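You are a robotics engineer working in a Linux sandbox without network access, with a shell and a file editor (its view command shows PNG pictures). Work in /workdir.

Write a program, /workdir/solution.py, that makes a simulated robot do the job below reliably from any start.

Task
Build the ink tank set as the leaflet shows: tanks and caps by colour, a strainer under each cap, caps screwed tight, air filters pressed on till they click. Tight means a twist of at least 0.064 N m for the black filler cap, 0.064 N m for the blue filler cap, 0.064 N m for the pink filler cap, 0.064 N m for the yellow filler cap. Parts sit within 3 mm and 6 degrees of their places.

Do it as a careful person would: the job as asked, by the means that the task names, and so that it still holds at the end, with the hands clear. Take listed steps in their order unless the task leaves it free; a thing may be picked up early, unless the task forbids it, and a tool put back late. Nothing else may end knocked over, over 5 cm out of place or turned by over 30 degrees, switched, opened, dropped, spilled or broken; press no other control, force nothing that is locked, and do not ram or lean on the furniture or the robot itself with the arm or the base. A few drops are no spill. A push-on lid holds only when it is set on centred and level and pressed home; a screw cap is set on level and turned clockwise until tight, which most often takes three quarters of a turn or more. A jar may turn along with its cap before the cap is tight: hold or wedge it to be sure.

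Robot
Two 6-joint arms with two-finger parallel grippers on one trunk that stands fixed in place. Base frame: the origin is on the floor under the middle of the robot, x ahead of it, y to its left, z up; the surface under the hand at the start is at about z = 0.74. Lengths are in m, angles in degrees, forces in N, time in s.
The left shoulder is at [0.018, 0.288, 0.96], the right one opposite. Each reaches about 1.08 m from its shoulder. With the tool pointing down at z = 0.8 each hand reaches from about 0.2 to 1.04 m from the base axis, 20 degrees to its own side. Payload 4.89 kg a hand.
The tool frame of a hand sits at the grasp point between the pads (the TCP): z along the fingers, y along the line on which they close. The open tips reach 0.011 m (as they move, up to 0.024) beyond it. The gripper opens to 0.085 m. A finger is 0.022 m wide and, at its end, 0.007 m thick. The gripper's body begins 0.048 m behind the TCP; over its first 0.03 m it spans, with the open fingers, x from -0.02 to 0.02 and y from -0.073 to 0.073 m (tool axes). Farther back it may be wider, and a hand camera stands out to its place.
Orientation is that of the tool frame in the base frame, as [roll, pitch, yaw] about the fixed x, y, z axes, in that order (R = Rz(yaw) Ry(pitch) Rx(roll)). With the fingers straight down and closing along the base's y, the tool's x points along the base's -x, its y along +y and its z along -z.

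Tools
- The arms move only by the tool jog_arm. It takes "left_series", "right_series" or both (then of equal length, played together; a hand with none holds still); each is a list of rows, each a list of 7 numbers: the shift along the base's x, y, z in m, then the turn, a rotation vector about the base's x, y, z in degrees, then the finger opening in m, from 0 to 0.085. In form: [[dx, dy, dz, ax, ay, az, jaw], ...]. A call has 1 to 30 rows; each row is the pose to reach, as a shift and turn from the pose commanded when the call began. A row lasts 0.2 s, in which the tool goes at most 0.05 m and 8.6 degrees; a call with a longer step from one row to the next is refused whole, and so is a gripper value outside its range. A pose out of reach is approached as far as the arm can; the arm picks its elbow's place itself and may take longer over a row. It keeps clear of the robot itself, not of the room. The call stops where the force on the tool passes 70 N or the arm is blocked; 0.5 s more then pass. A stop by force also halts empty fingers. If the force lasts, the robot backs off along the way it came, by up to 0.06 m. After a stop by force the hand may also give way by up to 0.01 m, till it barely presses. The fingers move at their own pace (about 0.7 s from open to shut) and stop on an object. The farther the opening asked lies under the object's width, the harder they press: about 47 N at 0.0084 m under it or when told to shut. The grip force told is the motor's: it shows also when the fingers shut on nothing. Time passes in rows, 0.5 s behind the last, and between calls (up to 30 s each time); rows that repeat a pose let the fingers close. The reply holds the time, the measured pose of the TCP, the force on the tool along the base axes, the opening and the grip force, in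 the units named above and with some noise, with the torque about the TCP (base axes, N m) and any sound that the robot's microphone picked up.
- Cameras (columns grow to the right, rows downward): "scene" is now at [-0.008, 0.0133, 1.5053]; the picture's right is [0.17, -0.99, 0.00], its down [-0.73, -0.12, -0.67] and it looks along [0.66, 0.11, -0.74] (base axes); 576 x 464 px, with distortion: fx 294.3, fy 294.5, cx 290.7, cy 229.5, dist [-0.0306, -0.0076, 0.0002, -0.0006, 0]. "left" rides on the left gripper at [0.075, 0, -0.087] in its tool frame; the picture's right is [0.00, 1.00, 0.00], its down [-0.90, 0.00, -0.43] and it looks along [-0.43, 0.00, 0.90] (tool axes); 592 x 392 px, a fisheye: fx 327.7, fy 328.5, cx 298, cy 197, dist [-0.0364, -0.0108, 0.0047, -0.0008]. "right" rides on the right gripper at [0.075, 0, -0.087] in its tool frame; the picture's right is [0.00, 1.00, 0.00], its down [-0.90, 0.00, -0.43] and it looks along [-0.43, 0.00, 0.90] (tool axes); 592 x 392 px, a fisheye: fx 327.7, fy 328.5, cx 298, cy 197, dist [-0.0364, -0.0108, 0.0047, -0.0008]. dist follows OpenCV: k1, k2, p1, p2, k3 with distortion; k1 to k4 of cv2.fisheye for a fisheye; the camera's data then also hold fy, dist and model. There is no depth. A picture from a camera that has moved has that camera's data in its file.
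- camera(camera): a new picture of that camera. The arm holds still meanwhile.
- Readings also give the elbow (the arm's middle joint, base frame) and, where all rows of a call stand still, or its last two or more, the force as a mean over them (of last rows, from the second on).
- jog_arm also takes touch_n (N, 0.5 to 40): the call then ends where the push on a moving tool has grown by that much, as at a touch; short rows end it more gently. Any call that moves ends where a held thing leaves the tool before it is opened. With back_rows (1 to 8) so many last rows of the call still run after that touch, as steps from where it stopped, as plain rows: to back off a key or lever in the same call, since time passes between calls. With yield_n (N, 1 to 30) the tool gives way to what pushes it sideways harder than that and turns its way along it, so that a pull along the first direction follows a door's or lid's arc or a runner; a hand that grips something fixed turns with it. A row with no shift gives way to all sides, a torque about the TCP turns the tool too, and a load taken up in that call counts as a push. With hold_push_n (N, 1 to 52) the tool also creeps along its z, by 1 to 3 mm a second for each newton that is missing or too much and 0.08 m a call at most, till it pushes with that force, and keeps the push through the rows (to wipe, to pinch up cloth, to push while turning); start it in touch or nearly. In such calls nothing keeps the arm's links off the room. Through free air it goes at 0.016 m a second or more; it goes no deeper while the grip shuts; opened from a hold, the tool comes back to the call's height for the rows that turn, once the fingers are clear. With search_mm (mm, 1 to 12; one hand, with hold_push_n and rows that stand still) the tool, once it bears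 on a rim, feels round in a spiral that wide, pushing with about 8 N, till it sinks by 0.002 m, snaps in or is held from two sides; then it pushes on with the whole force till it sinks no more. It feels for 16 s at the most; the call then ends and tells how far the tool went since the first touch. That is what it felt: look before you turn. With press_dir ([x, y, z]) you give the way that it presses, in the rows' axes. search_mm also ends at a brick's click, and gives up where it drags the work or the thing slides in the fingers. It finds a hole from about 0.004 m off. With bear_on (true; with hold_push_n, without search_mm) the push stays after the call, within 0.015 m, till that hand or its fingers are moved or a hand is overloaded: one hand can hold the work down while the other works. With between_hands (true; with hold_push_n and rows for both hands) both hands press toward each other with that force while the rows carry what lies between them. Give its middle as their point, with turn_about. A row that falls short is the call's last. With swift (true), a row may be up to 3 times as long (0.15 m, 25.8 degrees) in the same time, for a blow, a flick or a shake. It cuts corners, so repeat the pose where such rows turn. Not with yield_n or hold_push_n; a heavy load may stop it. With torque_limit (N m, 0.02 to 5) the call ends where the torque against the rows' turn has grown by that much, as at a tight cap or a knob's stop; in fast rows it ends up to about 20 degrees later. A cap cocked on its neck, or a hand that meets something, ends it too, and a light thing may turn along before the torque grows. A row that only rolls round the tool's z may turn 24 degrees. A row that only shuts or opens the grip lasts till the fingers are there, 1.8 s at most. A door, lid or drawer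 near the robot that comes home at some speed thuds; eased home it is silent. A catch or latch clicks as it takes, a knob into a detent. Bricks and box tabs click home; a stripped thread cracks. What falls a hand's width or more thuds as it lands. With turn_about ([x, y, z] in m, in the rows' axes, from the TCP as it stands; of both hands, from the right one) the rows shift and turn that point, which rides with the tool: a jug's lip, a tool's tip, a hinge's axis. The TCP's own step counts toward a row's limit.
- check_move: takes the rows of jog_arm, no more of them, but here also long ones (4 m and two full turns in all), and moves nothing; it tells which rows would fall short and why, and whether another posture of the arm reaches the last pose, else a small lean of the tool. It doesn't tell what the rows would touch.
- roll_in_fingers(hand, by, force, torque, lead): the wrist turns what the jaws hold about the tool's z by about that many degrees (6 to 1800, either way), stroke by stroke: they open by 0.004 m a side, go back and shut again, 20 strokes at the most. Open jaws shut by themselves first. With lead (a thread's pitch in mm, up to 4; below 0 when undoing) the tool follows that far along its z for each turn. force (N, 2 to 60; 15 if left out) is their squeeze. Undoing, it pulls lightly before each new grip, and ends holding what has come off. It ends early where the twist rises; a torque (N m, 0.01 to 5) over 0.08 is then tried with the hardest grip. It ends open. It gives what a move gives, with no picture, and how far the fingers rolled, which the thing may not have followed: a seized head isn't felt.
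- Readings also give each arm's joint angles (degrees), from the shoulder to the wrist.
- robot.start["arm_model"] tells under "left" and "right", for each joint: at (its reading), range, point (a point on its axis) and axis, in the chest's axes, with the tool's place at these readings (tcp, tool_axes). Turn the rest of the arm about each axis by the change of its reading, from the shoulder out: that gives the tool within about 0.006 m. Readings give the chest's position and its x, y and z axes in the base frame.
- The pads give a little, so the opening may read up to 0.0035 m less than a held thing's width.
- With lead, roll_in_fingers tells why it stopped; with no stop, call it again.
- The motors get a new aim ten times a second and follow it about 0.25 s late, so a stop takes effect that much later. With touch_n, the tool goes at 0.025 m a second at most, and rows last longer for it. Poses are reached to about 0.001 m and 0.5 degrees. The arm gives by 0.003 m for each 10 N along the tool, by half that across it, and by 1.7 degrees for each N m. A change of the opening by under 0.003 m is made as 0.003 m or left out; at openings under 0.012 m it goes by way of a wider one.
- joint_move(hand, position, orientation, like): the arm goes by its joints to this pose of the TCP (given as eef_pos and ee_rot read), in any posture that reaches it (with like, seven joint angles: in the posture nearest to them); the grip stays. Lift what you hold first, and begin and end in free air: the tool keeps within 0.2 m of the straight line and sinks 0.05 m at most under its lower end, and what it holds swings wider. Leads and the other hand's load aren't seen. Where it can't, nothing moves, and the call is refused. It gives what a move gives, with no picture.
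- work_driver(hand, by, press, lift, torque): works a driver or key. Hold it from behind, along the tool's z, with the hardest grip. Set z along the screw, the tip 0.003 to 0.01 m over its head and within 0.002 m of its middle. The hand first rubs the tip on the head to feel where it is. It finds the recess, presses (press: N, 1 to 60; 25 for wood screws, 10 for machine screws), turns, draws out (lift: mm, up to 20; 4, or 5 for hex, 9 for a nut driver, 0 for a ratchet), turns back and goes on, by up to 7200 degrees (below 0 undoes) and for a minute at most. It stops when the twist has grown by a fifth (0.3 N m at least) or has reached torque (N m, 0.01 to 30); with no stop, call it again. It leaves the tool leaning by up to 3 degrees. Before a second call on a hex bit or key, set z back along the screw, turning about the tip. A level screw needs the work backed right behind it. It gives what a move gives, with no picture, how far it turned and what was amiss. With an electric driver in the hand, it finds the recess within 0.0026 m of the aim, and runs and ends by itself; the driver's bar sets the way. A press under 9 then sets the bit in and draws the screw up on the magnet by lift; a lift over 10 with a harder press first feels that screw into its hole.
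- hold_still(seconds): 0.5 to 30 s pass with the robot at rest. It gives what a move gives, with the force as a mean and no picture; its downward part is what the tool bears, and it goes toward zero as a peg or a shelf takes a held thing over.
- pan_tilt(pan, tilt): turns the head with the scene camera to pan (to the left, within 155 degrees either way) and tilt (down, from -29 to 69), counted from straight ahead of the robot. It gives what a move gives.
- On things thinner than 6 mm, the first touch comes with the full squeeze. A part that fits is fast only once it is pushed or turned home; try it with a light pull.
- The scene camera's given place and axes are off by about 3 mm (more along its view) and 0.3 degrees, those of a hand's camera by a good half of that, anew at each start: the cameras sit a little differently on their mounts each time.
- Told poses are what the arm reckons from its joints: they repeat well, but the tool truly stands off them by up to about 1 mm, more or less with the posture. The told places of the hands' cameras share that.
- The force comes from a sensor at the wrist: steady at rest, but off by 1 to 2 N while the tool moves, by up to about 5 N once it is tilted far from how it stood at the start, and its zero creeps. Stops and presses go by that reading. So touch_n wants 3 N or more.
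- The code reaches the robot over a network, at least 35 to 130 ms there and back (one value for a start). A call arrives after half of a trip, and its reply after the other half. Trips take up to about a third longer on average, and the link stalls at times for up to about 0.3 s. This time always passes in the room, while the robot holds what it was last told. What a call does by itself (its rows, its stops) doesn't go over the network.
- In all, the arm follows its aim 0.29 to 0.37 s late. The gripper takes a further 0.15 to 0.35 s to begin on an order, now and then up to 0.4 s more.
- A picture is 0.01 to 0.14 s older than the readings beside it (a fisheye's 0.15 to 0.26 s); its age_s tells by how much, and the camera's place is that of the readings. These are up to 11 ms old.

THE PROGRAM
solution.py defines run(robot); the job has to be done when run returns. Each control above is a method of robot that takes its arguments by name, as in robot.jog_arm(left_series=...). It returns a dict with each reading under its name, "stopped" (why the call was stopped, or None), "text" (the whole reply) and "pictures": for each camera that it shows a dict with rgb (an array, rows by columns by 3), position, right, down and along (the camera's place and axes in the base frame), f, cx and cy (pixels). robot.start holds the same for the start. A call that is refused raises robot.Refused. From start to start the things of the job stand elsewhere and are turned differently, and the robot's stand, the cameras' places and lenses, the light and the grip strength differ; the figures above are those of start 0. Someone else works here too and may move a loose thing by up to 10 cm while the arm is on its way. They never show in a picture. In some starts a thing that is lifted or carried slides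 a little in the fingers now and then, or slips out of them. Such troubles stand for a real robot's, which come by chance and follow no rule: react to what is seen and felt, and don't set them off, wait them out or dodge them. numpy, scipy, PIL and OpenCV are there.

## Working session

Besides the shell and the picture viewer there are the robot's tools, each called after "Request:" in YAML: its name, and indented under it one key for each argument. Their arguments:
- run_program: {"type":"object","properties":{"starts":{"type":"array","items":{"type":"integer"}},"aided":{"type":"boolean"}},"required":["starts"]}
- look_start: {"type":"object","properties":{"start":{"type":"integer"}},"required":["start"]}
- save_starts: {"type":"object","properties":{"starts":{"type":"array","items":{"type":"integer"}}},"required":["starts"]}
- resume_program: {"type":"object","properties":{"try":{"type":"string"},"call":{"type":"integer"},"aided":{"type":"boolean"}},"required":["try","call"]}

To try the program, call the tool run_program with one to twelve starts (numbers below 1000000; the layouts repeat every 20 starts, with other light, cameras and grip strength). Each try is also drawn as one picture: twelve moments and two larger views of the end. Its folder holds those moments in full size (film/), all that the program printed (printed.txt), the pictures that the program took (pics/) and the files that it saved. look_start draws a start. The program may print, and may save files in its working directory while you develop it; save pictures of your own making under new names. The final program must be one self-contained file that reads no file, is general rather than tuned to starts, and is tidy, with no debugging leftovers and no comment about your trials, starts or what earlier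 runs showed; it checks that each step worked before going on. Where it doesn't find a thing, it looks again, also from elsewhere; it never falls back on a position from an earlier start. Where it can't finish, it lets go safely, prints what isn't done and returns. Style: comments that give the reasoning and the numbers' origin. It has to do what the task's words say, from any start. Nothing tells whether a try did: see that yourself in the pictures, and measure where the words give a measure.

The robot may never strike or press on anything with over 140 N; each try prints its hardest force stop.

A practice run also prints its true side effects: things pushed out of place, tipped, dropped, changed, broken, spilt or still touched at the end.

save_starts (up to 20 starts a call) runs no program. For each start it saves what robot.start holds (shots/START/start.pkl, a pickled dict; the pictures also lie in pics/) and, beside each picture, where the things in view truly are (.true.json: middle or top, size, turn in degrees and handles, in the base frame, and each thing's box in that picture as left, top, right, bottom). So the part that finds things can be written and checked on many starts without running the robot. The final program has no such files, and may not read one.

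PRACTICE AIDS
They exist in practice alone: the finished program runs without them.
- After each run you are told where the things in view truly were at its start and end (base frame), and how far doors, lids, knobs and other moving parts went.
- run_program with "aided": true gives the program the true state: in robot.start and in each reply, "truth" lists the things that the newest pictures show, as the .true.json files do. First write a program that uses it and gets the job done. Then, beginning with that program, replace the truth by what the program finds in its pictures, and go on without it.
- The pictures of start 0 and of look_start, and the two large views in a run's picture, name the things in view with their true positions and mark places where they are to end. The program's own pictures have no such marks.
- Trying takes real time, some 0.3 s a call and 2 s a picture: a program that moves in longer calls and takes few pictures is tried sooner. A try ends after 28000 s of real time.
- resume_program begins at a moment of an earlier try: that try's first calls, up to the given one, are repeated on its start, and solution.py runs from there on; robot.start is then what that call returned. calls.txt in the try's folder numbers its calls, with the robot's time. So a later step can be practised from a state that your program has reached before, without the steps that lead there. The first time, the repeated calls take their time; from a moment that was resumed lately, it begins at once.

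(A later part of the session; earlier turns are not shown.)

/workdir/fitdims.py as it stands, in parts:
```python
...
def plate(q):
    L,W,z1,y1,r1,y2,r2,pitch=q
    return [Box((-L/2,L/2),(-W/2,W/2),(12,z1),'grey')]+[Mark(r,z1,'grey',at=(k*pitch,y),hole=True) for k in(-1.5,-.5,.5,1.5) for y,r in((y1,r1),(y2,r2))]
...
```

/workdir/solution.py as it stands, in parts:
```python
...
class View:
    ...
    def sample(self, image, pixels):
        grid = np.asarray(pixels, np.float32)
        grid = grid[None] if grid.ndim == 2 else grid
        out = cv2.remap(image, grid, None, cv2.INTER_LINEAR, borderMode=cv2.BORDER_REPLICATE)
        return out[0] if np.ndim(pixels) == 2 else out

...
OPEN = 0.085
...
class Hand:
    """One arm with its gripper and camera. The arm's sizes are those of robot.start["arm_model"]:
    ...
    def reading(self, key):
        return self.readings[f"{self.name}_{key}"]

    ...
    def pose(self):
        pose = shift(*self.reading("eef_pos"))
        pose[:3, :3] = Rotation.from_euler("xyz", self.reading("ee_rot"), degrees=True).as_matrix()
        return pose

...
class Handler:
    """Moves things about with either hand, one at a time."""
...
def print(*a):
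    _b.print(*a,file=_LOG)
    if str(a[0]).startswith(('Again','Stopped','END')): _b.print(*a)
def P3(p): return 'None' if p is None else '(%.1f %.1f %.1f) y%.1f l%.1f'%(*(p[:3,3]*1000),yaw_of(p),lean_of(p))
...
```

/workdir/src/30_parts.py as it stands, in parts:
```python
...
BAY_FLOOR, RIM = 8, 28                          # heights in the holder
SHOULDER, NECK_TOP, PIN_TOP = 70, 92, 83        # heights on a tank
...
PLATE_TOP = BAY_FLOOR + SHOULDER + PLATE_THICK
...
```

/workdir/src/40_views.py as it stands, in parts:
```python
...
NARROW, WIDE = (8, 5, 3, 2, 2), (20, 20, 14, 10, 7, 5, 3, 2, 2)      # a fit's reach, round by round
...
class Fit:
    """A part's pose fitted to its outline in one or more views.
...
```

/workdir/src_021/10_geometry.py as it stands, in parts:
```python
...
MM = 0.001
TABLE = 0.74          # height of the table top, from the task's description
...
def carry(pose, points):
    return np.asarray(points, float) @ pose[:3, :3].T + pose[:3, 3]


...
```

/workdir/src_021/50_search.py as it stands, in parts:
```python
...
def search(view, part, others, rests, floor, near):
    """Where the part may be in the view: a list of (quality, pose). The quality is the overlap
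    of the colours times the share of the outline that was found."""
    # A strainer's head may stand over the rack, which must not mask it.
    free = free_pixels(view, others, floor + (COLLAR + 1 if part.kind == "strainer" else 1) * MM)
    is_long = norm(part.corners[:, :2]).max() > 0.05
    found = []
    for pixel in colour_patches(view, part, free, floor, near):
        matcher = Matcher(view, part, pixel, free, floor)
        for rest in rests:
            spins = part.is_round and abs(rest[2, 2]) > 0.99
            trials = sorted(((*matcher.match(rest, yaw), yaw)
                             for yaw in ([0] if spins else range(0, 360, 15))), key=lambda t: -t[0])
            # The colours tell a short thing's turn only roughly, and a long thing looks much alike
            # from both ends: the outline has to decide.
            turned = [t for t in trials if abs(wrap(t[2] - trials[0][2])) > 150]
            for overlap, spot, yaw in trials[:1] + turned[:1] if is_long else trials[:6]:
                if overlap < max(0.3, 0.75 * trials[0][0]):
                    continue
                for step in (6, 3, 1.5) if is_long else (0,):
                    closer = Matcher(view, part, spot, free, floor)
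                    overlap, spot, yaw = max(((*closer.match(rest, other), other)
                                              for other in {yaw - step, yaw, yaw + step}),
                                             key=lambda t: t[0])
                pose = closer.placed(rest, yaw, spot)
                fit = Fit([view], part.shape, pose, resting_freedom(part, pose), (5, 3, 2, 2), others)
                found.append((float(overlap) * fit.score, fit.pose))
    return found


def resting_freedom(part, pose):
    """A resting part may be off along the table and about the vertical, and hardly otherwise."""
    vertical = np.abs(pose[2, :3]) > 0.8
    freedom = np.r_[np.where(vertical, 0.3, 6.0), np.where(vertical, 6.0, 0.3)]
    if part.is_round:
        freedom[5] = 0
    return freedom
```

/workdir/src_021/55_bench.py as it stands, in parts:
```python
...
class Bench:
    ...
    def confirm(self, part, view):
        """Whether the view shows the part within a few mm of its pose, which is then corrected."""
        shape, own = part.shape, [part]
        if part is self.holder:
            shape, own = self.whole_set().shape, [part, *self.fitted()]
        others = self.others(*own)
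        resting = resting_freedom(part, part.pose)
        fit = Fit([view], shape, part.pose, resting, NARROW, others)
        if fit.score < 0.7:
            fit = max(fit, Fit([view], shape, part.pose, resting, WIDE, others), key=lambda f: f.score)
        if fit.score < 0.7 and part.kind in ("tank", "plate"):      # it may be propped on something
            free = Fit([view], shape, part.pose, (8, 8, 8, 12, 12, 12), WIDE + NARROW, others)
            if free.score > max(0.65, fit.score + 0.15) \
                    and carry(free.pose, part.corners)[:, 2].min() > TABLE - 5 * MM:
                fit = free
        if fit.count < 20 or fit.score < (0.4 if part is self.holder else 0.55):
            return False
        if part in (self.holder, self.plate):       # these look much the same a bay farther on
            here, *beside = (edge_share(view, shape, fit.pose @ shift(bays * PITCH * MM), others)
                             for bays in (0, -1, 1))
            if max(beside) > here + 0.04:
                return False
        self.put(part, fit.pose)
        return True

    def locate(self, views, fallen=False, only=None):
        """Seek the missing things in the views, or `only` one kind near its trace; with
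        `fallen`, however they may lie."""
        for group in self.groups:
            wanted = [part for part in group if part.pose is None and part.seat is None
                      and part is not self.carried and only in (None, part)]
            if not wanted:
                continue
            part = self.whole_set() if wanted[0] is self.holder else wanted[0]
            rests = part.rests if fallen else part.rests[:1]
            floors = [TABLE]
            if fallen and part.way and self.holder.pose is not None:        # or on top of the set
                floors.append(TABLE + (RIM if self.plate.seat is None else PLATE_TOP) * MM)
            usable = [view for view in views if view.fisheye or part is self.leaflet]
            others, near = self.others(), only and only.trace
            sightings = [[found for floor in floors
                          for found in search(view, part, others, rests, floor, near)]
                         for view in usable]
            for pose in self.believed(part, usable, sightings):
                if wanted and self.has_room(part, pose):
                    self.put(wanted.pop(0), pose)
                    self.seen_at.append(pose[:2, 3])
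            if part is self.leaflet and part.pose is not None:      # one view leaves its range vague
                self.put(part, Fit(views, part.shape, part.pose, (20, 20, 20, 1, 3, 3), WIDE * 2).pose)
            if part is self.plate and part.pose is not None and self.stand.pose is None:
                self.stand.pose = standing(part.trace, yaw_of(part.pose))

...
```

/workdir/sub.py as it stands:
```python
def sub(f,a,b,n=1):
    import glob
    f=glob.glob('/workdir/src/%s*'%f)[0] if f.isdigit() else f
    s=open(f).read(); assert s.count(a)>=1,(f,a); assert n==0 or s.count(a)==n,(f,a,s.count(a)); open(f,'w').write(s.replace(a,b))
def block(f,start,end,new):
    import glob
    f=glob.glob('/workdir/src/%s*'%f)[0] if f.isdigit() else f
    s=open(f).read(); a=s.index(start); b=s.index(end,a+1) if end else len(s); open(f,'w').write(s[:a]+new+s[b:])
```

```bash
cd /workdir; cat src/80_handling.py
```

```text
# ---------------------------------------------------------------- finding, taking, setting down

# Tool places (x, z) and pitches from which the hand cameras see the table. The fingers hide a
# strip on either side, so the far places are closer together than the pictures are wide.
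FAR, NEAR = (0.75, 1.10, -16), (0.53, 1.06, -13)
IN_FINGERS = (2, 0.6, 4, 0.5, 5, 0.5)      # how a part can slide between the pads (mm, degrees)
AS_SEEN = (2, 2, 4, 0.5, 5, 0.5)           # the same with the error of the camera's mounting
SLANTS = range(-150, 151, 5)               # pitches to try on a fallen part


def slides(bite):
    """First guesses at a part's move between the pads, in the tool's frame, the likeliest first:
    out along the fingers, across them, and about the pads."""
    pads = shift(z=tip_reach(0) - bite)
    return [shift(x * MM, 0, z * MM) @ pads @ turn(y=tilt) @ inv(pads)
            for tilt, (x, z) in itertools.product((0, -15, 15),
                                                  ((0, 0), (0, 6), (0, 12), (-6, 0), (6, 0)))]


class Handler:
    """Moves things about with either hand, one at a time."""

    def __init__(self, robot):
        self.robot, self.bench = robot, Bench()
        readings = dict(robot.start)
        self.left, self.right = self.hands = [Hand(robot, name, readings) for name in ("left", "right")]
        self.reference = None       # the load's pose in the tool's frame, as the camera sees it
        self.variations = itertools.cycle([(0, 0), (0.08, 12), (-0.08, -10)])      # y and pitch
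        self.errand = None          # the hand that is to fit the next part, and that part's goal

    def travel(self, hand, goal):
        """Go up, across, and down by feel. The other arm gets out of the way."""
        for other in self.hands:
            if other is not hand and norm(other.aim[:3, 3] - other.home[:3, 3]) > 0.1:
                other.go(*route(self.bench, other, other.home))
        poses = route(self.bench, hand, goal)
        if norm(poses[-1][:3, 3] - goal[:3, 3]) < 5 * MM:
            hand.go(*poses, goal, rest=1)
        else:
            hand.go(*poses)
            hand.go(goal, pace=0.005, touch_n=6, rest=1)

    def look(self, hand):
        """A picture, in which the part in the fingers is measured in case it has slid. What lies
        behind it can mislead a fit, so a slide is believed only if the old outline has gone."""
        view = hand.look()
        if hand.load:
            shape, others, now = hand.load.shape, self.bench.others(), hand.pose @ self.reference
            best = max(edge_share(view, shape, now, others),
                       Fit([view], shape, now, (0.1,) * 6, (2,), others).score)
            if best < 0.63:
                best = max(best + 0.15, 0.6)
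                for slide in slides(hand.load.way.bite * MM):
                    pose = self.fit_in_fingers(hand, view, slide @ self.reference).pose
                    share = edge_share(view, shape, pose, others)
                    if share > best:
                        best, now = share + 0.05, pose
                slide = inv(hand.pose) @ now @ inv(self.reference)
                hand.held, self.reference = slide @ hand.held, slide @ self.reference
            view.cover.append((shape, hand.pose @ hand.held))
        return view

    def fit_in_fingers(self, hand, view, held, freedom=IN_FINGERS):
        across = abs(held[1, 1]) > 0.7      # whether the jaws close along the part's y or its x
        freedom = np.array(freedom)[[0, 1, 2, 3, 4, 5] if across else [1, 0, 2, 4, 3, 5]]
        return Fit([view], hand.load.shape, hand.pose @ held, freedom, (12, 8, 5, 3, 2, 2),
                   self.bench.others(hand.load))

    def survey(self, afresh=False):
        """Picture the whole table, from other places than last time, and seek all that is missing;
        `afresh`, all that is loose too."""
        left, right, bench, views = self.left, self.right, self.bench, []
        aside, tilt = next(self.variations)
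        for hand, y, (x, z, pitch) in ((right, -0.25, NEAR), (right, -0.28, FAR), (right, -0.08, FAR),
                                       (left, 0.55, NEAR), (left, 0.55, FAR), (left, 0.34, FAR),
                                       (left, 0.12, FAR), (left, 0.12, NEAR)):
            if not hand.load:
                hand.jaw = OPEN
            self.travel(hand, aloft(hand, tool_at([x, y + aside, z], 0, pitch + tilt)))
            views.append(self.look(hand))
            if len(views) == 1 and bench.leaflet.pose is None:      # both arms are out of its way
                picture = self.robot.camera(camera="scene")["pictures"]["scene"]
                views.append(View(picture, told_pose(picture)))
        if afresh:
            for part in bench.known(bench.leaflet, bench.stand, *bench.fitted()):
                bench.put(part, None)
        bench.locate(views)
        if afresh:
            bench.locate(views, fallen=True)

    def find(self, part):
        """Look for a part round its trace from three sides, and then all over the table."""
        if part.trace is not None:
            hand = next((hand for hand in self.hands if hand.load),
                        self.left if part.trace[1] > -0.05 else self.right)
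            views = []
            for swing in (0, 70, -70):
                if not hand.load:
                    hand.jaw = OPEN
                self.travel(hand, viewpoint(hand, part.trace, swing))
                views.append(self.look(hand))
                self.bench.locate(views, fallen=True, only=part)
                if part.pose is not None:
                    return
        self.survey(afresh=True)
        if part.pose is None:
            raise Setback(f"the {part.name} can't be found")

    def sight(self, part, view):
        """Correct a part's pose by a close picture. It must be within 12 mm of where it was."""
        before = part.pose
        if self.bench.confirm(part, view):
            return
        self.bench.put(part, None)
        self.bench.locate([view], fallen=True, only=part)
        if part.pose is None or not alike(part, before, part.pose):
            raise Setback(f"the {part.name} isn't where it was")

    def calibrate(self, hand):
        """Find how the camera sits on its mount. Rolling the wrist over the holder moves no other
        joint, so whatever the three pictures disagree on comes from the mount."""
        bench, holder = self.bench, self.bench.holder
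        centre = aloft(hand, tool_at(holder.trace))
        self.travel(hand, tool_at(centre[:3, 3], hand.heading(centre) - 100))
        views = [hand.look()]
        for _ in range(2):
            hand.spin(-100)
            hand.go(hand.aim, rest=1)
            views.append(hand.look())
        fit = Fit(views, bench.whole_set().shape, holder.pose, (6, 6, 0.5, 0.1, 0.1, 3), WIDE,
                  bench.others(holder, *bench.fitted()), mount_freedom=(2, 2, 2.5, 0.2, 0.2, 0.2))
        if fit.score < 0.55:
            bench.put(holder, None)
            raise Setback("the holder isn't where it was")
        hand.mount, hand.calibrated = hand.mount @ fit.mount, True
        bench.put(holder, fit.pose)

    def pick(self, part, grip):
        """Look at the part from just above, take it, and note how it sits in the fingers."""
        hand, bench = grip.hand, self.bench
        hand.jaw = open_for(grip.width)
        if part is bench.plate:     # its ends show only from higher up
            self.travel(hand, aloft(hand, part.pose @ grip.tool))
            self.sight(part, hand.look())
        self.travel(hand, over(part, part.pose @ grip.tool, grip.width))
        before = part.pose
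        self.sight(part, hand.look())
        if part.is_round and abs(before[2, 2]) > 0.9:
            bench.put(part, shift(*part.trace - before[:3, 3]) @ before)
        tool = part.pose @ grip.tool
        if room_for(bench, hand, tool, grip.width, part) < ROOM:
            raise Setback(f"the {part.name} needs another grip")
        hand.go(over(part, tool, grip.width))
        part.misses += 1
        hand.go(tool, pace=0.004, touch_n=5)
        hand.set_jaw(grip.width - part.way.squeeze * MM)
        if not hand.grips_something or abs(hand.reading("gripper_width") - grip.width) > 3.5 * MM:
            raise Setback(f"the fingers didn't close on the {part.name}")
        part.misses = 0
        hand.sounds.clear()
        if part.is_round and part.upright:
            part.pose = standing(part.trace, tool_yaw(hand.pose), part.trace[2])
        hand.load, hand.held, bench.carried = part, inv(hand.pose) @ part.pose, part
        hand.held[1, 3] -= carry(hand.held, UP * part.way.grip * MM)[1]     # the jaws centre it
        # The picture gives the line of sight to it, and its support the place on that line.
        view = hand.look()
        fit = self.fit_in_fingers(hand, view, hand.held, AS_SEEN)
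        self.reference = hand.held
        if fit.score > 0.4:
            middle = part.corners.mean(0)
            spot = view.on_level([view.pixels(carry(fit.pose, middle))], carry(part.pose, middle)[2])
            self.reference = inv(hand.pose) @ fit.pose
            hand.held = shift(*carry(inv(hand.pose), spot[0]) - carry(hand.held, middle)) @ hand.held
            if not part.is_round:
                hand.held = hand.held @ turn(*fit.step[3:] * np.abs(part.pose[2, :3]))
        bench.put(part, None)
        hand.go(raised(tool, 20 * MM), pace=0.012)

    def let_go(self, hand):
        if hand.load:
            self.bench.put(hand.load, hand.pose @ hand.held)
        hand.load = self.bench.carried = None
        hand.ease()
        hand.set_jaw(open_for(hand.reading("gripper_width")))

    def rise(self, hand):
        hand.go(aloft(hand, hand.aim), pace=0.025)

    def takings(self, part, least=ROOM):
        """The grips that will do for the errand, best first: from straight above, across the
        middle of the part's y, and with room for the hand at the goal as well."""
        bench, (hand, goal) = self.bench, self.errand
        return ranked_grips(bench, part, [
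            grip for grip in grips_on(part, hand, [0]) if part.upright and (
                part.is_round or abs(grip.tool[1, 1]) > 0.9 and abs(grip.tool[0, 3]) < 10 * MM
                and room_for(bench, hand, raised(goal @ grip.tool, 0.02), grip.width,
                             part, bench.holder, *bench.fitted()) > ROOM)], least)

    def rightings(self, part, least=ROOM):
        """The grips with which either hand can take the part and stand it up, best first. A fallen
        part is gripped aslant, so that the hand's swing to the other side rights it."""
        pitches = (0, -20, 20, -35, 35) if part.upright else SLANTS
        return ranked_grips(self.bench, part, [
            grip for hand in self.hands for grip in grips_on(part, hand, pitches)
            if may_lean(grip.tool)], least)

    def usable_at(self, part, pose):
        """Whether the next grip would have room to spare if the part lay there."""
        before, part.pose = part.pose, pose
        grips = (self.takings if part.upright else self.rightings)(part, 4 * MM)
        part.pose = before
        return bool(grips)

    def places_for(self, part, grip, upright, slack=0, usable=True):
        """Free poses on the table in which the grip can leave the part, upright or on its side."""
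        bench, hand, rests = self.bench, grip.hand, [np.eye(4)]
        if not upright and part.is_round:
            rests = [lying(norm(part.corners[:, :2]).max() / MM, 0, 90, 0)
                     @ turn(z=spin - tool_yaw(grip.tool)) for spin in (0, 180)]
        elif not upright:
            rests = [rest for rest in part.rests if lean_of(rest) > 45]
        for rest in rests:
            tool = rest @ grip.tool
            if not may_lean(tool, slack) or abs(tool[2, 1]) > 0.2:
                continue
            for spot in free_spots(bench, part, self.errand[0]):
                for swing in (0, 90, -90, 45, -45, 135, -135):
                    yaw = hand.heading(tool_at([*spot, CLEAR])) + swing - tool_yaw(tool)
                    pose = standing(spot, yaw) @ rest
                    if room_for(bench, hand, pose @ grip.tool, grip.width, part) > 4 * MM \
                            and bench.gaps(carry(pose, part.corners), part).min() > 15 * MM \
                            and (not usable or self.usable_at(part, pose)):
                        yield pose
                        break

    def set_down(self, hand):
        """Leave the load on a spot that a picture shows to be bare table."""
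        part, taken = hand.load, []
        grip = Grip(hand, inv(hand.held), hand.reading("gripper_width"))
        for pose in itertools.chain(*[self.places_for(part, grip, upright, 4, usable)
                                      for usable in (True, False) for upright in (True, False)]):
            if any(norm(pose[:3, 3] - spot) < 0.06 for spot in taken):
                continue
            beside = raised(pose @ inv(hand.held) @ shift(-30 * MM), 55 * MM)
            hand.go(*route(self.bench, hand, beside), rest=2)
            view = self.look(hand)
            ring = np.concatenate([circle_points(pose[:3, 3], radius)[0]
                                   for radius in np.arange(5 * MM, part.radius + 0.015, 5 * MM)])
            ring[:, 2] = TABLE
            pixels = view.pixels(ring[view.shows(ring, self.bench.others())])
            if len(pixels) and view.sample(view.colours["table"], pixels).mean() < 0.9:
                taken.append(pose[:3, 3])
                continue
            tool = pose @ inv(hand.held)
            self.travel(hand, raised(tool, 10 * MM))
            hand.move(raised(tool, -8 * MM), pace=0.0012, touch_n=4)
            self.let_go(hand)
            self.bench.put(part, pose)
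            self.rise(hand)
            return
        raise Setback(f"there is no free spot for the {part.name}")

    def grip_to_move(self, part):
        """A grip with which the part can be stood on a free spot. One that can't be righted where
        it lies, or is upside down, is laid on such a spot first."""
        for upright in (True, False):
            grips = self.rightings(part) if upright else ranked_grips(self.bench, part, [
                grip for hand in self.hands for grip in grips_on(part, hand, SLANTS)])
            for grip in grips:
                if next(self.places_for(part, grip, upright), None) is not None:
                    return grip
        return None

    def relocate(self, part):
        """Bring a part that is out of reach, hemmed in or fallen to where it can be taken well. If
        no grip gets at it, take away a loose part that is within 4 cm, or else push it clear."""
        hull = carry(part.pose, part.hull)
        gaps = {other: other.gaps(hull).min() for other in self.bench.known(part)
                if other.way and other.seat is None}
        for moved in [part] + sorted((other for other in gaps if gaps[other] < 0.04), key=gaps.get):
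            grip = self.grip_to_move(moved)
            if grip:
                self.pick(moved, grip)
                self.set_down(grip.hand)
                return
        self.push_clear(part)

    def push_clear(self, part):
        """Push a part into the open with the shut fingers. It has to be found anew afterwards."""
        bench, part.misses = self.bench, 0
        by_feel = {"hold_push_n": 5} if part is bench.plate else {"touch_n": 6}
        for way, hand in itertools.product(pushes(bench, part), self.hands):
            tool = pusher_for(bench, part, hand, way)
            if tool is not None:
                bench.put(part, None)
                hand.jaw = 0.0
                self.travel(hand, tool)
                hand.move(shift(*way) @ tool, pace=0.004, **by_feel)
                part.trace = part.trace + hand.pose[:3, 3] - tool[:3, 3]
                hand.go(shift(*unit(UP - unit(way)) * 6 * MM) @ hand.aim)
                self.rise(hand)
                return
        bench.put(part, None)
        raise Setback(f"no hand can get at the {part.name}")
```

```bash
cd /workdir; cat src/90_job.py; cat trace.py; cat summ.py
```

```text
# ---------------------------------------------------------------- the job

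TRIES = 8           # for each part
THREAD = 3 * MM     # a cap sinks by this much a turn, and runs down in two turns
SNUG = 0.09         # N m: the 0.064 asked for, and more than the sensor's noise on top
TIGHT = 0.14        # N m: the twist aimed at; the pads slip on a cap at about 0.24


def pecks():
    """Offsets on a triangular grid of unit step, the nearest first."""
    grid = [np.array([i + j / 2, j * np.sqrt(3) / 2]) for i in range(-3, 4) for j in range(-3, 4)]
    return sorted((p for p in grid if norm(p) < 2.1), key=lambda p: round(norm(p), 3))


class Job(Handler):
    """Builds the set in the leaflet's order."""

    def steps(self):
        """For each step: the parts that would do, and the bay (None for the plate)."""
        bench = self.bench
        yield from (([tank], bay) for bay, tank in enumerate(bench.tanks))
        yield [bench.plate], None
        yield from ((bench.strainers, bay) for bay in range(4))
        yield from (([cap], bay) for bay, cap in enumerate(bench.caps))
        yield from ((bench.filters, bay) for bay in range(4))

    def build(self):
        steps = list(self.steps())
        try:
            self.persist(self.survey)
            while steps:
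                self.install(*steps[0])
                steps.pop(0)
        except Setback as setback:
            print("Stopped:", setback)
            for parts, bay in steps:
                print("Not done:", parts[0].name, "" if bay is None else f"in the {INKS[bay]} bay")
        self.withdraw()

    def persist(self, action):
        """Repeat an action until it works, freeing the hands after each setback."""
        for attempt in range(TRIES):
            try:
                if attempt:
                    self.free_hands()
                return action()
            except (Setback, self.robot.Refused) as setback:
                reason = str(setback)
                print("Again, since", reason)
        raise Setback(reason)

    def free_hands(self):
        """Set down what is still held and rise. What has slipped out has to be found anew."""
        for hand in self.hands:
            part = hand.load
            if part and hand.grips_something:
                self.set_down(hand)
            elif part or aloft(hand, hand.aim)[2, 3] > hand.aim[2, 3] + 2 * MM:
                self.let_go(hand)
                if part:
                    self.bench.put(part, None)
                self.rise(hand)

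    def withdraw(self):
        try:
            self.persist(self.free_hands)
        except Setback as setback:
            print("Not done: letting go, since", setback)
        for hand in self.hands:
            hand.move(*route(self.bench, hand, hand.home))

    def install(self, parts, bay):
        """Fit one of the parts. What a try has achieved is kept for the next."""
        bench = self.bench
        parts = [part for part in parts if part.seat is None]
        seat = shift((0 if bay is None else BAYS[bay]) * MM, *np.array(parts[0].way.seat) * MM)
        finish = {"plate": self.settle, "cap": self.screw, "filter": self.click}.get(parts[0].kind)

        def attempt():
            if bench.holder.pose is None:
                self.find(bench.holder)
            spot = carry(bench.holder.pose, seat[:3, 3])
            hand = self.hand_for(spot)
            if not hand.calibrated:
                self.calibrate(hand)
            # A part that was lost over its place may have dropped into it.
            placed = [part for part in parts if part.seat is not None] + [
                part for part in parts if part.pose is None and part.trace is not None
                and norm((part.trace - spot)[:2]) < 0.03]
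            if placed and self.inspect(hand, placed[0], seat):
                part = placed[0]
            else:
                part = self.fetch(hand, parts, seat)
                self.insert(hand, part, seat, bay)
            if finish:
                finish(hand, part)
            if not self.inspect(hand, part, seat):
                raise Setback(f"the {part.name} isn't seen in its place")

        self.persist(attempt)

    def hand_for(self, spot):
        for hand in self.hands:
            if hand.stretch(tool_at([*spot[:2], CLEAR + 0.02])) < 0 and spot[1] * hand.side > -0.25:
                return hand
        raise Setback("the holder is out of reach")

    def fetch(self, hand, parts, seat):
        """Take whichever of the parts is easiest. Where two grips in a row have failed, something
        is in the fingers' way, and the part is pushed elsewhere."""
        self.errand = hand, self.bench.holder.pose @ seat
        for _ in range(6):
            known = [part for part in parts if part.pose is not None]
            known.sort(key=lambda part: (part.misses, not part.upright, norm(part.trace - hand.base)))
            if not known:
                self.find(parts[0])
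            elif known[0].misses > 1:
                self.push_clear(known[0])
            else:
                for part in known:
                    for grip in self.takings(part)[:1]:
                        self.pick(part, grip)
                        return part
                self.relocate(known[0])
        raise Setback(f"the {parts[0].name} can't be brought into reach")

    def along_row(self, hand, point):
        """The tool pose at a point of the holder's frame with the jaws closing along the row,
        if possible with the camera at the front, away from the leaflet."""
        tools = [self.bench.holder.pose @ tool_at(point, yaw) for yaw in (90, -90)]
        return max(tools, key=lambda tool: (abs(hand.roll(tool)) < 120) - abs(hand.roll(tool)) / 1e3)

    def view_set(self, hand, tool_of, aside):
        """Look at the set from beside `tool_of()`, and follow it if it has been moved."""
        holder = self.bench.holder
        for _ in range(3):
            self.travel(hand, aloft(hand, tool_of() @ shift(*np.array(aside) * MM)))
            view = self.look(hand)
            try:
                self.sight(holder, view)
                return view
            except Setback:
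                if holder.pose is None:
                    self.find(holder)
        raise Setback("the holder can't be made out")

    def insert(self, hand, part, seat, bay):
        """Lower the held part into its place. If it lands on the rim it is lifted and tried a
        little to the side: sliding it would drag the tank, which is loose in its bay."""
        bench, way = self.bench, part.way
        spin = np.eye(4)
        if part.is_round:
            spin = turn(z=tool_yaw(self.along_row(hand, seat[:3, 3])) - yaw_of(bench.holder.pose))

        def goal():
            return raised(bench.holder.pose @ seat @ spin, way.rest * MM) @ inv(hand.held)

        view = self.view_set(hand, goal, way.aside)
        if part.is_round:
            tank = bench.tanks[bay]
            fit = Fit([view], socket(part, tank), tank.pose, (2, 2, 0.01, 0, 0, 0), (5, 3, 2, 2),
                      bench.others(tank, *bench.strainers))
            if fit.score > 0.5 and fit.count > 8:
                seat = shift(*fit.step[:2] * MM) @ seat
        if tool_lean(goal()) > 8:
            raise Setback(f"the {part.name} has turned in the fingers")
        self.travel(hand, raised(goal(), (way.entry + 4) * MM))
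        offsets = pecks()
        for count in range(len(offsets)):
            target = shift(*offsets.pop(0) * way.play * MM) @ goal()
            if count:
                start = raised(target, (way.entry + 3) * MM)
                hand.go(at_height(hand.aim, start[2, 3]), start, pace=0.01, rest=1)
            hand.move(raised(target, -5 * MM), pace=0.0012, touch_n=4)
            if not hand.grips_something:
                raise Setback(f"the {part.name} slipped out of the fingers")
            if hand.pose[2, 3] > goal()[2, 3] + way.slack * MM:
                before = goal()
                self.look(hand)         # a part that has slid in the fingers stops the hand higher
                if norm(goal()[:3, 3] - before[:3, 3]) > 1 * MM:
                    offsets = pecks()
            if hand.pose[2, 3] <= goal()[2, 3] + way.slack * MM:
                break
        else:
            raise Setback(f"the {part.name} doesn't go in")
        if part.is_round:
            seat = shift(*carry(inv(bench.holder.pose) @ hand.pose, hand.held[:3, 3])[:2], seat[2, 3])
        part.seat = seat
        self.let_go(hand)
        bench.put(bench.holder, bench.holder.pose)
        if part.kind != "cap":
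            self.rise(hand)

    def inspect(self, hand, part, seat):
        """Whether the part is seen in its place, with most of its colour and of its outline.
        If not, it has to be found and fitted anew."""
        bench = self.bench
        seat = seat if part.seat is None else part.seat
        view = self.view_set(hand, lambda: self.along_row(hand, seat[:3, 3]), (-20, 0))
        shape, others = part.shape[:1] if part.kind == "strainer" else part.shape, bench.others(part)
        fit = Fit([view], shape, bench.holder.pose @ seat, (2, 2, 2, 1, 1, 0 if part.is_round else 1),
                  others=others)
        seen = norm(fit.step[:3]) < 4 + part.way.rest and 0.5 < min(
            colour_share(view, part, fit.pose, others), edge_share(view, shape, fit.pose, others))
        part.seat = seat if seen else None
        bench.put(part, bench.holder.pose @ seat if seen else None)
        return seen

    def touch(self, hand, point):
        """Touch the set with the shut finger tips. Returns the height that the TCP has when they
        are at this point of the holder's frame."""
        tool = raised(self.along_row(hand, point), tip_reach(0))
        hand.jaw = 0.0
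        self.travel(hand, raised(tool, 10 * MM))
        if not hand.move(raised(tool, -7 * MM), pace=0.0012, touch_n=4):
            raise Setback("there was nothing to touch")
        return tool[2, 3]

    def settle(self, hand, plate):
        """The tanks have play in their bays, so either end of the plate may hang on the 6 mm boss
        of an air pin. Rubbing it round in a small circle drops it home."""
        for x in (-PITCH, PITCH):
            level = self.touch(hand, np.array([x, 4, PLATE_TOP]) * MM)
            for radius in (2.5 * MM, 3.5 * MM):
                if hand.pose[2, 3] > level + 2 * MM:
                    circle = circle_points(np.zeros(3), radius)[0][::2]
                    hand.follow([shift(*step) @ hand.aim for step in circle] + [hand.aim], hold_push_n=6)
            down = hand.pose[2, 3] < level + 2 * MM
            self.rise(hand)
            if not down:
                raise Setback(f"the {plate.name} doesn't go down")

    def click(self, hand, part):
        """Push the filter on, no harder than it takes; such fits need up to 45 N."""
        def clicked():
            return any("snap" in sound for sound in hand.sounds)

        self.touch(hand, part.seat[:3, 3] + UP * FILTER_TOP * MM)
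        for push in (18, 28, 38, 50):
            if not clicked():
                # The loaded arm creeps sideways, which would jam the filter on its pin: give way.
                relief = shift(*1.5 * hand.force[:2] * GIVE[:2])
                hand.follow([relief @ hand.aim] * 5, hold_push_n=push)
        self.rise(hand)
        if not clicked():
            raise Setback("the air filter didn't click")

    def screw(self, hand, cap):
        """Turn the cap clockwise, stroke by stroke, until it is tight; briskly only while it is
        known to be far from down."""
        way, width = cap.way, cap.way.widths[0] * MM
        axis = carry(self.bench.holder.pose, cap.seat[:3, 3])
        axis[2] += THREAD + (way.grip - way.bite) * MM + tip_reach(width)
        just_set_on = norm(hand.aim[:3, 3] - axis) < 10 * MM
        hand.jaw = open_for(width)
        if not just_set_on:
            self.travel(hand, tool_at(axis, hand.heading(tool_at(axis))))
        for count in range(7):
            hand.spin(hand.roll(hand.aim) - 158)
            hand.go(tool_at(axis, tool_yaw(hand.aim)))
            zero = hand.twist
            hand.set_jaw(width - way.squeeze * MM)
            if not hand.grips_something:
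                raise Setback(f"the fingers didn't close on the {cap.name}")
            tight = self.stroke(hand, zero, 18 if just_set_on and count < 2 else 9.5)
            self.let_go(hand)
            if tight:
                break
        self.rise(hand)
        if not tight:
            raise Setback(f"the {cap.name} doesn't get tight")
        level = self.touch(hand, cap.seat[:3, 3] + UP * CAP_TOP * MM)
        down = hand.pose[2, 3] < level + 2 * MM
        self.rise(hand)
        if not down:
            raise Setback(f"the {cap.name} is stiff but not down")

    @staticmethod
    def stroke(hand, zero, step):
        """Turn as far as the wrist goes. The push keeps the cap in its thread and gives the holder
        the friction on the table not to turn along. Where the twist rises, go on in small steps
        and measure it at rest. Returns whether the cap is tight."""
        while hand.roll(hand.aim) > -110:
            stopped = hand.spin(hand.roll(hand.aim) + 115, step, hold_push_n=8, torque_limit=0.08)
            if stopped or hand.twist - zero > 0.05:
                twists = []
                while len(twists) < 10 and hand.roll(hand.aim) > -162 and hand.twist - zero < TIGHT:
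                    hand.spin(4, hold_push_n=12)
                    twists.append(hand.twist - zero)
                if hand.twist - zero > TIGHT or np.mean(twists[-3:] or [0]) > SNUG:
                    return True
        return False


def run(robot):
    Job(robot).build()


# ======================= development tracing (not part of the final program)
import sys as _sys, time as _time, traceback as _tb
np.set_printoptions(precision=2,suppress=True,linewidth=200)
import builtins as _b
_LOG=open('log.txt','w',buffering=1)
def print(*a):
    _b.print(*a,file=_LOG)
    if str(a[0]).startswith(('Again','Stopped','END')): _b.print(*a)
def P3(p): return 'None' if p is None else '(%.1f %.1f %.1f) y%.1f l%.1f'%(*(p[:3,3]*1000),yaw_of(p),lean_of(p))
def T3(p): return '(%.1f %.1f %.1f) y%.1f l%.1f'%(*(p[:3,3]*1000),tool_yaw(p),tool_lean(p))
def H3(p): return '(%.1f %.1f %.1f) %s'%(*(p[:3,3]*1000),turn_between(DOWN,p).round(1))
def _who(skip=2):
    f=_sys._getframe(skip); n=[]
    while f and len(n)<3:
        c=f.f_code.co_name
        if c not in('follow','move','go','_call','_fit','_look','w','<lambda>','<listcomp>','attempt','persist','install','build','run','<module>'): n.append(c)
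        if c=='run': break
        f=f.f_back
    return '<'.join(n)
_N=[0]; _T0=_time.time(); _c0=Hand.call
def _call(self,tool,**a):
    r=_c0(self,tool,**a); _N[0]+=1
    opt={k:v for k,v in a.items() if not k.endswith('series')}
    extra=[l[:28] if 'as much as was asked' in l else l[:150] for l in r['text'].split('\n') if not l.startswith(('left_','right_','chest','head','clock','left joints','right joints','truth')) and l.strip()]
    if tool=='camera': print('  #%d %s cam %s r%.0f'%(_N[0],self.name[0],_who(),_time.time()-_T0))
    else: print('  #%d r%.0f t%.0f %s %s n%d %s -> %s F%s Tz%.3f w%.1f/%.1f g%.0f %s'%(_N[0],_time.time()-_T0,r['clock'],self.name[0],_who(),len(a.get(self.name+'_series',[])),opt or '',T3(self.pose),self.force,self.reading('ft_torque')[2],self.reading('gripper_width')*1000,self.jaw*1000,self.reading('grasp_force'),extra or ''))
    return r
Hand.call=_call
_f0=Fit.__init__
def _fit(self,*a,**k):
    _f0(self,*a,**k); w=_who()
    if not w.startswith('search'): print('    fit',w,'%.2f/%d'%(self.score,self.count),self.step,P3(self.pose))
Fit.__init__=_fit
def _wrap(cls,name,after=None):
    f=getattr(cls,name)
    def w(self,*a,**k):
        print('>>',name,[getattr(x,'name',None) or (x[0].name if isinstance(x,list) and hasattr(x[0],'name') else x if isinstance(x,int) else '') for x in a],'cpu %.0f'%_time.process_time())
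        r=f(self,*a,**k)
        if after: after(self,r,*a,**k)
        return r
    setattr(cls,name,w)
def _loc(self,r,views,fallen=False,only=None):
    for p in ([only] if only else self.parts): print('    at',p.name,P3(p.pose))
_wrap(Bench,'locate',_loc)
_wrap(Handler,'calibrate',lambda s,r,h:print('    mount',np.round(h.mount[:3].ravel(),5).tolist()))
_wrap(Handler,'pick',lambda s,r,p,g:print('    held',H3(g.hand.held),'ref',H3(s.reference)))
_l0=Handler.look
def _look(self,hand):
    b=hand.held; v=_l0(self,hand)
    if hand.load and not np.allclose(hand.held,b,atol=1e-5): print('    SLIDE',hand.load.name,H3(b),'->',H3(hand.held))
    return v
Handler.look=_look
_wrap(Job,'touch',lambda s,r,h,*a:print('    height %.1f'%((h.pose[2,3]-r)*1000)))
_wrap(Job,'inspect',lambda s,r,h,*a:print('    seen',r))
for _n in('survey','find','set_down','relocate','push_clear'): _wrap(Handler,_n)
for _n in('install','insert','screw','free_hands'): _wrap(Job,_n)
_r0=run
def run(robot):
    t0=_time.time()
    try: _r0(robot)
    finally: print('END real %.0f cpu %.0f calls %d'%(_time.time()-t0,_time.process_time(),_N[0]))
import sys,re
for run in sys.argv[1:]:
    L=open(run+'/printed.txt').read().split('\n'); out=[]; cur=None
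    print('==',run,L[-2] if len(L)>1 else '')
    t=0
    for i,l in enumerate(L):
        m=re.search(r' t(\d+) ',l)
        if m and l.startswith('  #'): t=int(m[1])
        if l.startswith('>> install'):
            cur=dict(name=re.sub(r"[\[\]',]|cpu \d+","",l[11:]).strip(),t=t,pecks=0,ev=[],line=i+1); out.append(cur)
        if cur is None:
            if l.startswith(('Again','Stopped','Traceback')) or l.endswith(' None'): print('   ',l)
            continue
        if re.search(r" [lr] insert n\d+ \{'touch_n': 4",l): cur['pecks']+=1
        if l.startswith(('Again','Stopped','Trace')): cur['ev'].append('L%d %s'%(i+1,l.replace('Again, since ','!')))
        if 'SLIDE' in l: cur['ev'].append('L%d SLIDE%s'%(i+1,l.split('->')[1]))
        if l.startswith(('>> find','>> relocate','>> survey')): cur['ev'].append('L%d %s'%(i+1,l.split()[1]))
        m=re.search(r"heard: ([^']*)",l)
        if m and m[1]!='snap': cur['ev'].append('L%d heard %s'%(i+1,m[1]))
    s=''
    for c in out:
        if c['ev'] : 
            ev=c['ev'] if len(c['ev'])<12 else c['ev'][:8]+['...%d more'%(len(c['ev'])-10)]+c['ev'][-2:]
            s+='\n  %s t%d p%d: %s\n'%(c['name'],c['t'],c['pecks'],'; '.join(ev))
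        else: s+=' %s:%d'%(c['name'].split()[-2][:3] if c['name'][-1].isdigit() else 'pla',c['pecks'])
    print(s.replace('\n\n','\n'))
```

```bash
cd /workdir; cat sub.py; cat runlib.py; cat dev.py; cat x3.py; cat logs.sh mk.sh
```

```text
def sub(f,a,b,n=1):
    import glob
    f=glob.glob('/workdir/src/%s*'%f)[0] if f.isdigit() else f
    s=open(f).read(); assert s.count(a)>=1,(f,a); assert n==0 or s.count(a)==n,(f,a,s.count(a)); open(f,'w').write(s.replace(a,b))
def block(f,start,end,new):
    import glob
    f=glob.glob('/workdir/src/%s*'%f)[0] if f.isdigit() else f
    s=open(f).read(); a=s.index(start); b=s.index(end,a+1) if end else len(s); open(f,'w').write(s[:a]+new+s[b:])
from dev import *
import re
def num(s): return [float(x) for x in re.findall(r'-?\d+\.?\d*(?:e-?\d+)?',s)]
def H4(s):
    v=num(s); p=turn(*v[3:6])@DOWN; p[:3,3]=np.array(v[:3])*MM; return p
def mkpart(name):
    w=name.split()
    return make_plate() if 'plate' in name else make_filter() if 'filter' in name else make_strainer() if 'strainer' in name else make_cap(w[0]) if 'cap' in name else make_tank(w[0])
def cams(run):
    """each hand picture of a run, with the state then"""
    L=open(f'{run}/printed.txt').read().split('\n'); files=[f for f in sorted(glob.glob(f'{run}/pics/*.png'),key=lambda f:int(f.split('/')[-1].split('_')[0])) if not f.split('/')[-1].startswith('000') and 'scene' not in f]
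    out=[]; part=None; w=85; mounts={}; ref=held=None; h='l'
    for i,l in enumerate(L):
        m=re.match(r">> (pick|insert|inspect) \[(.*)\]",l)
        if m: part=[x for x in re.findall(r"'([^']*)'",m[2]) if x and x not in('left','right')][0]
        m=re.search(r' w([\d.]+)/',l)
        if m: w=float(m[1])
        if l.startswith('    mount'): M=np.eye(4); M[:3]=np.reshape(num(l),(3,4)); mounts[h]=M
        if l.startswith('    held'): held,ref=[H4(x) for x in l.split('ref')]
        if ' cam ' in l:
            fits=[]; j=i+1; h=l.split()[1]
            while j<len(L) and L[j].startswith(('    fit','    SLIDE')): fits.append(L[j]); j+=1
            out.append(dict(n=int(l.split()[0][1:]),hand=h,who=l.split()[3],file=files[len(out)],fits=fits,part=part,w=w,line=i+1,mount=mounts.get(h,CAM),ref=ref,held=held,loaded=any('fit_in_fingers' in f for f in fits)))
    for a,b in zip(out,out[1:]):
        if a['loaded'] and 'pick' in a['who']: a['ref'],a['held']=b['ref'],b['held']
    return out
def rv(c):
    p=load(c['file']); tool=told_pose(p)@inv(CAM); v=View(p,tool@c['mount'],[(gripper_shape(c['w']*MM),tool)]); v.tool=tool; return v
import glob, json, numpy as np, cv2
for f in sorted(glob.glob('/workdir/src/*.py')): exec(compile(open(f).read(),f,'exec'))
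from lib import load
CAM=np.eye(4); _a=np.radians(25.46); CAM[:3,:3]=np.array([[0,1,0],[-np.cos(_a),0,-np.sin(_a)],[-np.sin(_a),0,np.cos(_a)]]).T; CAM[:3,3]=[0.075,0,-0.087]
def lv(png,mount=None,opening=0.085):
    p=load(png); v=View(p,told_pose(p) if mount is None else told_pose(p)@mount); v.told=told_pose(p)
    if v.fisheye: v.tool=v.told@inv(CAM); v.cover=[(gripper_shape(opening),v.tool)]
    return v
def draw(v,items,scale=4,crop=True,pad=14,gamma=1.0,others=()):
    im=cv2.resize((255*(np.clip(v.rgb,0,255)[:,:,::-1]/255)**gamma).astype(np.uint8),None,fx=scale,fy=scale,interpolation=cv2.INTER_CUBIC); A=[]
    for shape,pose in items:
        P,px,n,mix=expected_edges(v,shape,pose,others); o,s=find_edges(v,px,n,mix,2); A.append(px)
        for p,oo,ss in zip(px,o,s):
            cv2.circle(im,tuple(int(round(c)) for c in (p+0.5)*scale-0.5),1,(0,255,0) if abs(oo)<1 and ss>EDGE_CONTRAST else (0,0,255),-1)
    if crop and len(np.concatenate(A)):
        A=np.concatenate(A); lo=np.maximum((A.min(0)-pad)*scale,0).astype(int); hi=((A.max(0)+pad)*scale).astype(int)
        im=im[lo[1]:hi[1],lo[0]:hi[0]]
    return im
def tile(ims,out,W=1800):
    rows=[];cur=[];w=0
    for i in ims:
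        if w+i.shape[1]>W and cur: rows.append(cur);cur=[];w=0
        cur.append(i[:,:W]);w+=i.shape[1]
    rows.append(cur); H=[max(i.shape[0] for i in r) for r in rows]
    M=np.zeros((sum(H),max(sum(i.shape[1] for i in r) for r in rows),3),np.uint8);y=0
    for r,h in zip(rows,H):
        x=0
        for i in r: M[y:y+i.shape[0],x:x+i.shape[1]]=i;x+=i.shape[1]
        y+=h
    cv2.imwrite(out,M)
def P3(p): return '(%.1f %.1f %.1f) yaw %.2f lean %.2f'%(*(p[:3,3]*1000),yaw_of(p),lean_of(p))
np.set_printoptions(precision=2,suppress=True,linewidth=160)
def plane(v,pose,w,h,res=0.2,st=10):
    """picture of the plane z=0 of pose, x in w, y in h (mm)"""
    xs=np.arange(w[0],w[1],res); ys=np.arange(h[1],h[0],-res)
    P=carry(pose,np.stack(np.broadcast_arrays(xs[None,:],ys[:,None],0.0),-1)*MM)
    im=cv2.remap(v.rgb,v.pixels(P).astype(np.float32),None,cv2.INTER_CUBIC).clip(0,255).astype(np.uint8)[:,:,::-1].copy()
    for x in np.arange(np.ceil(w[0]/st)*st,w[1],st):
        for y in np.arange(np.ceil(h[0]/st)*st,h[1],st):
            cv2.circle(im,(int((x-w[0])/res),int((h[1]-y)/res)),1,(0,0,255) if x and y else(0,255,0),-1)
    return im

def run(robot):
    job=Job(robot); h=job.left
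    h.jaw=0.0
    top=at_height(h.aim,0.857); h.move(top,pace=0.01)
    h.move(raised(top,-0.017),pace=0.0012,touch_n=4)
    a=h.aim
    for k in range(2):
        pts=circle_points(np.zeros(3),2.5*MM)[0][::2]
        for p in pts: pass
        h.follow([shift(*p)@a for p in pts]+[a],hold_push_n=6)
        a=h.aim
    h.follow([h.aim]*5,hold_push_n=12)
    h.move(top,pace=0.01)
    h.move(raised(top,-0.017),pace=0.0012,touch_n=4)
    h.move(raised(top,0.03),pace=0.01)
#!/bin/sh
for d in /workdir/runs/*/; do [ -f $d/log.txt ] && cp $d/log.txt $d/printed.txt; done; true
#!/bin/sh
cd /workdir && cat src/*.py trace.py > solution.py && python3 -m pyflakes solution.py 2>/dev/null; python3 -c "import ast;ast.parse(open('/workdir/solution.py').read())" && wc -l solution.py
```

```bash
cd /workdir; cp -r src src_025; python3 - <<'E'
from sub import *
sub('50','''                fit = Fit([view], part.shape, pose, resting_freedom(part, pose), (5, 3, 2, 2), others)
''','''                fit = Fit([view], part.shape, pose, resting_freedom(part, pose), (5, 3, 2, 2), others)
                if len(rests) > 1 and overlap > 0.95 * trials[0][0]:
                    fit = or_propped(fit, view, part, pose, others)
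''')
sub('50','''        freedom[5] = 0
    return freedom
''','''        freedom[5] = 0
    return freedom


def or_propped(fit, view, part, pose, others):
    """A tank or the plate may lie propped on something. That is believed if it fits far better."""
    if fit.score < 0.7 and part.kind in ("tank", "plate"):
        free = Fit([view], part.shape, pose, (8, 8, 8, 12, 12, 12), WIDE + NARROW, others)
        if free.score > max(0.65, fit.score + 0.15) \\
                and carry(free.pose, part.corners)[:, 2].min() > TABLE - 5 * MM:
            return free
    return fit
''')
block('55','        if fit.score < 0.7 and part.kind in ("tank", "plate"):','        if fit.count < 20','''        fit = or_propped(fit, view, part, part.pose, others)
''')
sub('55','''                floors.append(TABLE + (RIM if self.plate.seat is None else PLATE_TOP) * MM)
''','''                top = RIM if self.plate.seat is None else PLATE_TOP
                floors.append(TABLE + (BAY_FLOOR + NECK_TOP if part is self.plate else top) * MM)
''')
E
./mk.sh; cat t_search.py; ls runs | tail -50
```

```text
2025 solution.py
from dev import *
import time,sys
NAME={'holder':'tank holder','cover plate':'tank cover plate','strainer':'ink strainer','air filter':'air filter'}
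def tname(p): return NAME.get(p.name) or p.name.replace(' tank',' ink tank').replace(' cap',' filler cap')
def tpose(t):
    p=standing(t['centre'],t['yaw'],t['foot_top_z'][0])
    return p@shift(0,0.009) if 'holder' in t['name'] else p
if __name__=='__main__':
  parts=[make_holder(),make_plate(),*map(make_tank,INKS),*map(make_cap,INKS),make_strainer(),make_filter()]
  import collections; good=collections.defaultdict(list); bad=collections.defaultdict(list)
  for s in range(20):
    T=json.load(open(f'shots/{s}/pics/000_scene.true.json'))['things']
    for cam in('left','right'):
        v=lv(f'shots/{s}/pics/000_{cam}.png'); t0=time.time()
        for p in parts:
            F=search(v,p); tt=[tpose(t) for t in T if t['name']==tname(p)]
            if not tt: continue
            for t in tt:
                vis=v.shows(carry(t,p.corners)).mean()
                m=[f for f in F if norm(f[2][:2,3]-t[:2,3])<0.012 and (p.is_round or abs(wrap(yaw_of(f[2])-yaw_of(t)))<8)]
                if m: good[p.name].append((m[0][0],m[0][1],1000*norm(m[0][2][:2,3]-t[:2,3])))
                elif vis>0.9: print('miss',s,cam,p.name,P3(t),[(round(f[0],2),round(f[1],2),P3(f[2])) for f in F if norm(f[2][:2,3]-t[:2,3])<0.05])
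            for f in F:
                if not any(norm(f[2][:2,3]-t[:2,3])<0.012 for t in tt): bad[p.name].append((round(f[0],2),round(f[1],2),s,cam,(f[2][:2,3]*1000).round().tolist()))
    print(s,time.time()-t0,flush=True) if s==0 else 0
  for k in good:
    g=np.array(good[k]); print(k,len(g),'pct5',np.percentile(g,5,0),'med',np.median(g,0),'max',g.max(0))
    print('   bad',sorted(bad[k],key=lambda b:-b[0]*b[1])[:4] if k!='air filter' else sorted(bad[k],key=lambda b:-b[0]*b[1])[22:34])
015_start35
015_start36
015_start37
015_start38
015_start39
015_start40
015_start41
015_start42
015_start43
015_start44
015_start45
016_start43
017_start43
018_start46
018_start47
018_start48
018_start49
018_start50
018_start51
018_start52
018_start53
019_start54
019_start55
019_start56
019_start57
019_start58
019_start59
019_start60
019_start61
019_start62
019_start63
019_start64
019_start68
020_start63
021_start69
021_start70
021_start71
021_start72
021_start73
021_start74
021_start75
021_start76
021_start77
021_start78
021_start81
021_start83
022_start69
023_start73
024_start75
025_start69
```

```bash
cd /workdir; cat > x4.py <<'E'


# ======================= development only: the jaws let go at random moments, to exercise the recovery
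import random as _random
_plan=[]; _f1=Hand.follow; _count={}; _p1=Handler.pick
def _pick(self,part,grip):
    _count[part.kind]=_count.get(part.kind,0)+1
    _p1(self,part,grip)
Handler.pick=_pick
def _follow(self,poses,**o):
    part=self.load
    if part and self.grips_something and len(poses)>3 and not o.get('hold_push_n'):
        f=_sys._getframe(1); n=[]
        while f: n.append(f.f_code.co_name); f=f.f_back
        stage='carry' if 'view_set' in n else 'near' if 'insert' in n and 'travel' in n else 'peck' if 'insert' in n else None
        for item in _plan:
            if item[0]==part.kind and item[1]<=_count[part.kind] and item[2]==stage:
                _plan.remove(item); k=max(1,int(len(poses)*item[3]))
                s=_f1(self,poses[:k],**o)
                print('INJECT',item,part.name,P3(self.pose@self.held))
                jaw=self.jaw; self.jaw=min(OPEN,self.reading('gripper_width')+0.008); _f1(self,[self.aim]*3); self.jaw=jaw; _f1(self,[self.aim]*3)
                return 'dropped on purpose'
    return _f1(self,poses,**o)
Hand.follow=_follow
_r1=run
def run(robot):
    rnd=_random.Random(int(abs(robot.start['right_eef_pos'][0]*1e4))+int(robot.start['pictures']['scene']['rgb'].sum())+SALT)
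    for kind in rnd.sample(KINDS,NDROPS):
        item=(kind,1 if kind=='plate' else rnd.randint(1,4),rnd.choice(['carry','carry','carry','near','peck']),rnd.random())
        if item not in _plan: _plan.append(item)
    print('PLAN',_plan)
    _r1(robot)
SALT=0; NDROPS=3; KINDS=['tank','plate','strainer','cap','filter']
E
./mk.sh; cat x4.py >> solution.py; python3 -m pyflakes solution.py; python3 - <<'E'
import re
s=open('/workdir/summ.py').read()
s=s.replace("if 'SLIDE' in l:","if l.startswith('INJECT'): cur['ev'].append('L%d %s'%(i+1,l))\n        if 'SLIDE' in l:").replace("'>> survey')","'>> survey','>> push_clear')")
open('/workdir/summ.py','w').write(s)
E
```

```text
2025 solution.py
python3.13: No module named pyflakes
```

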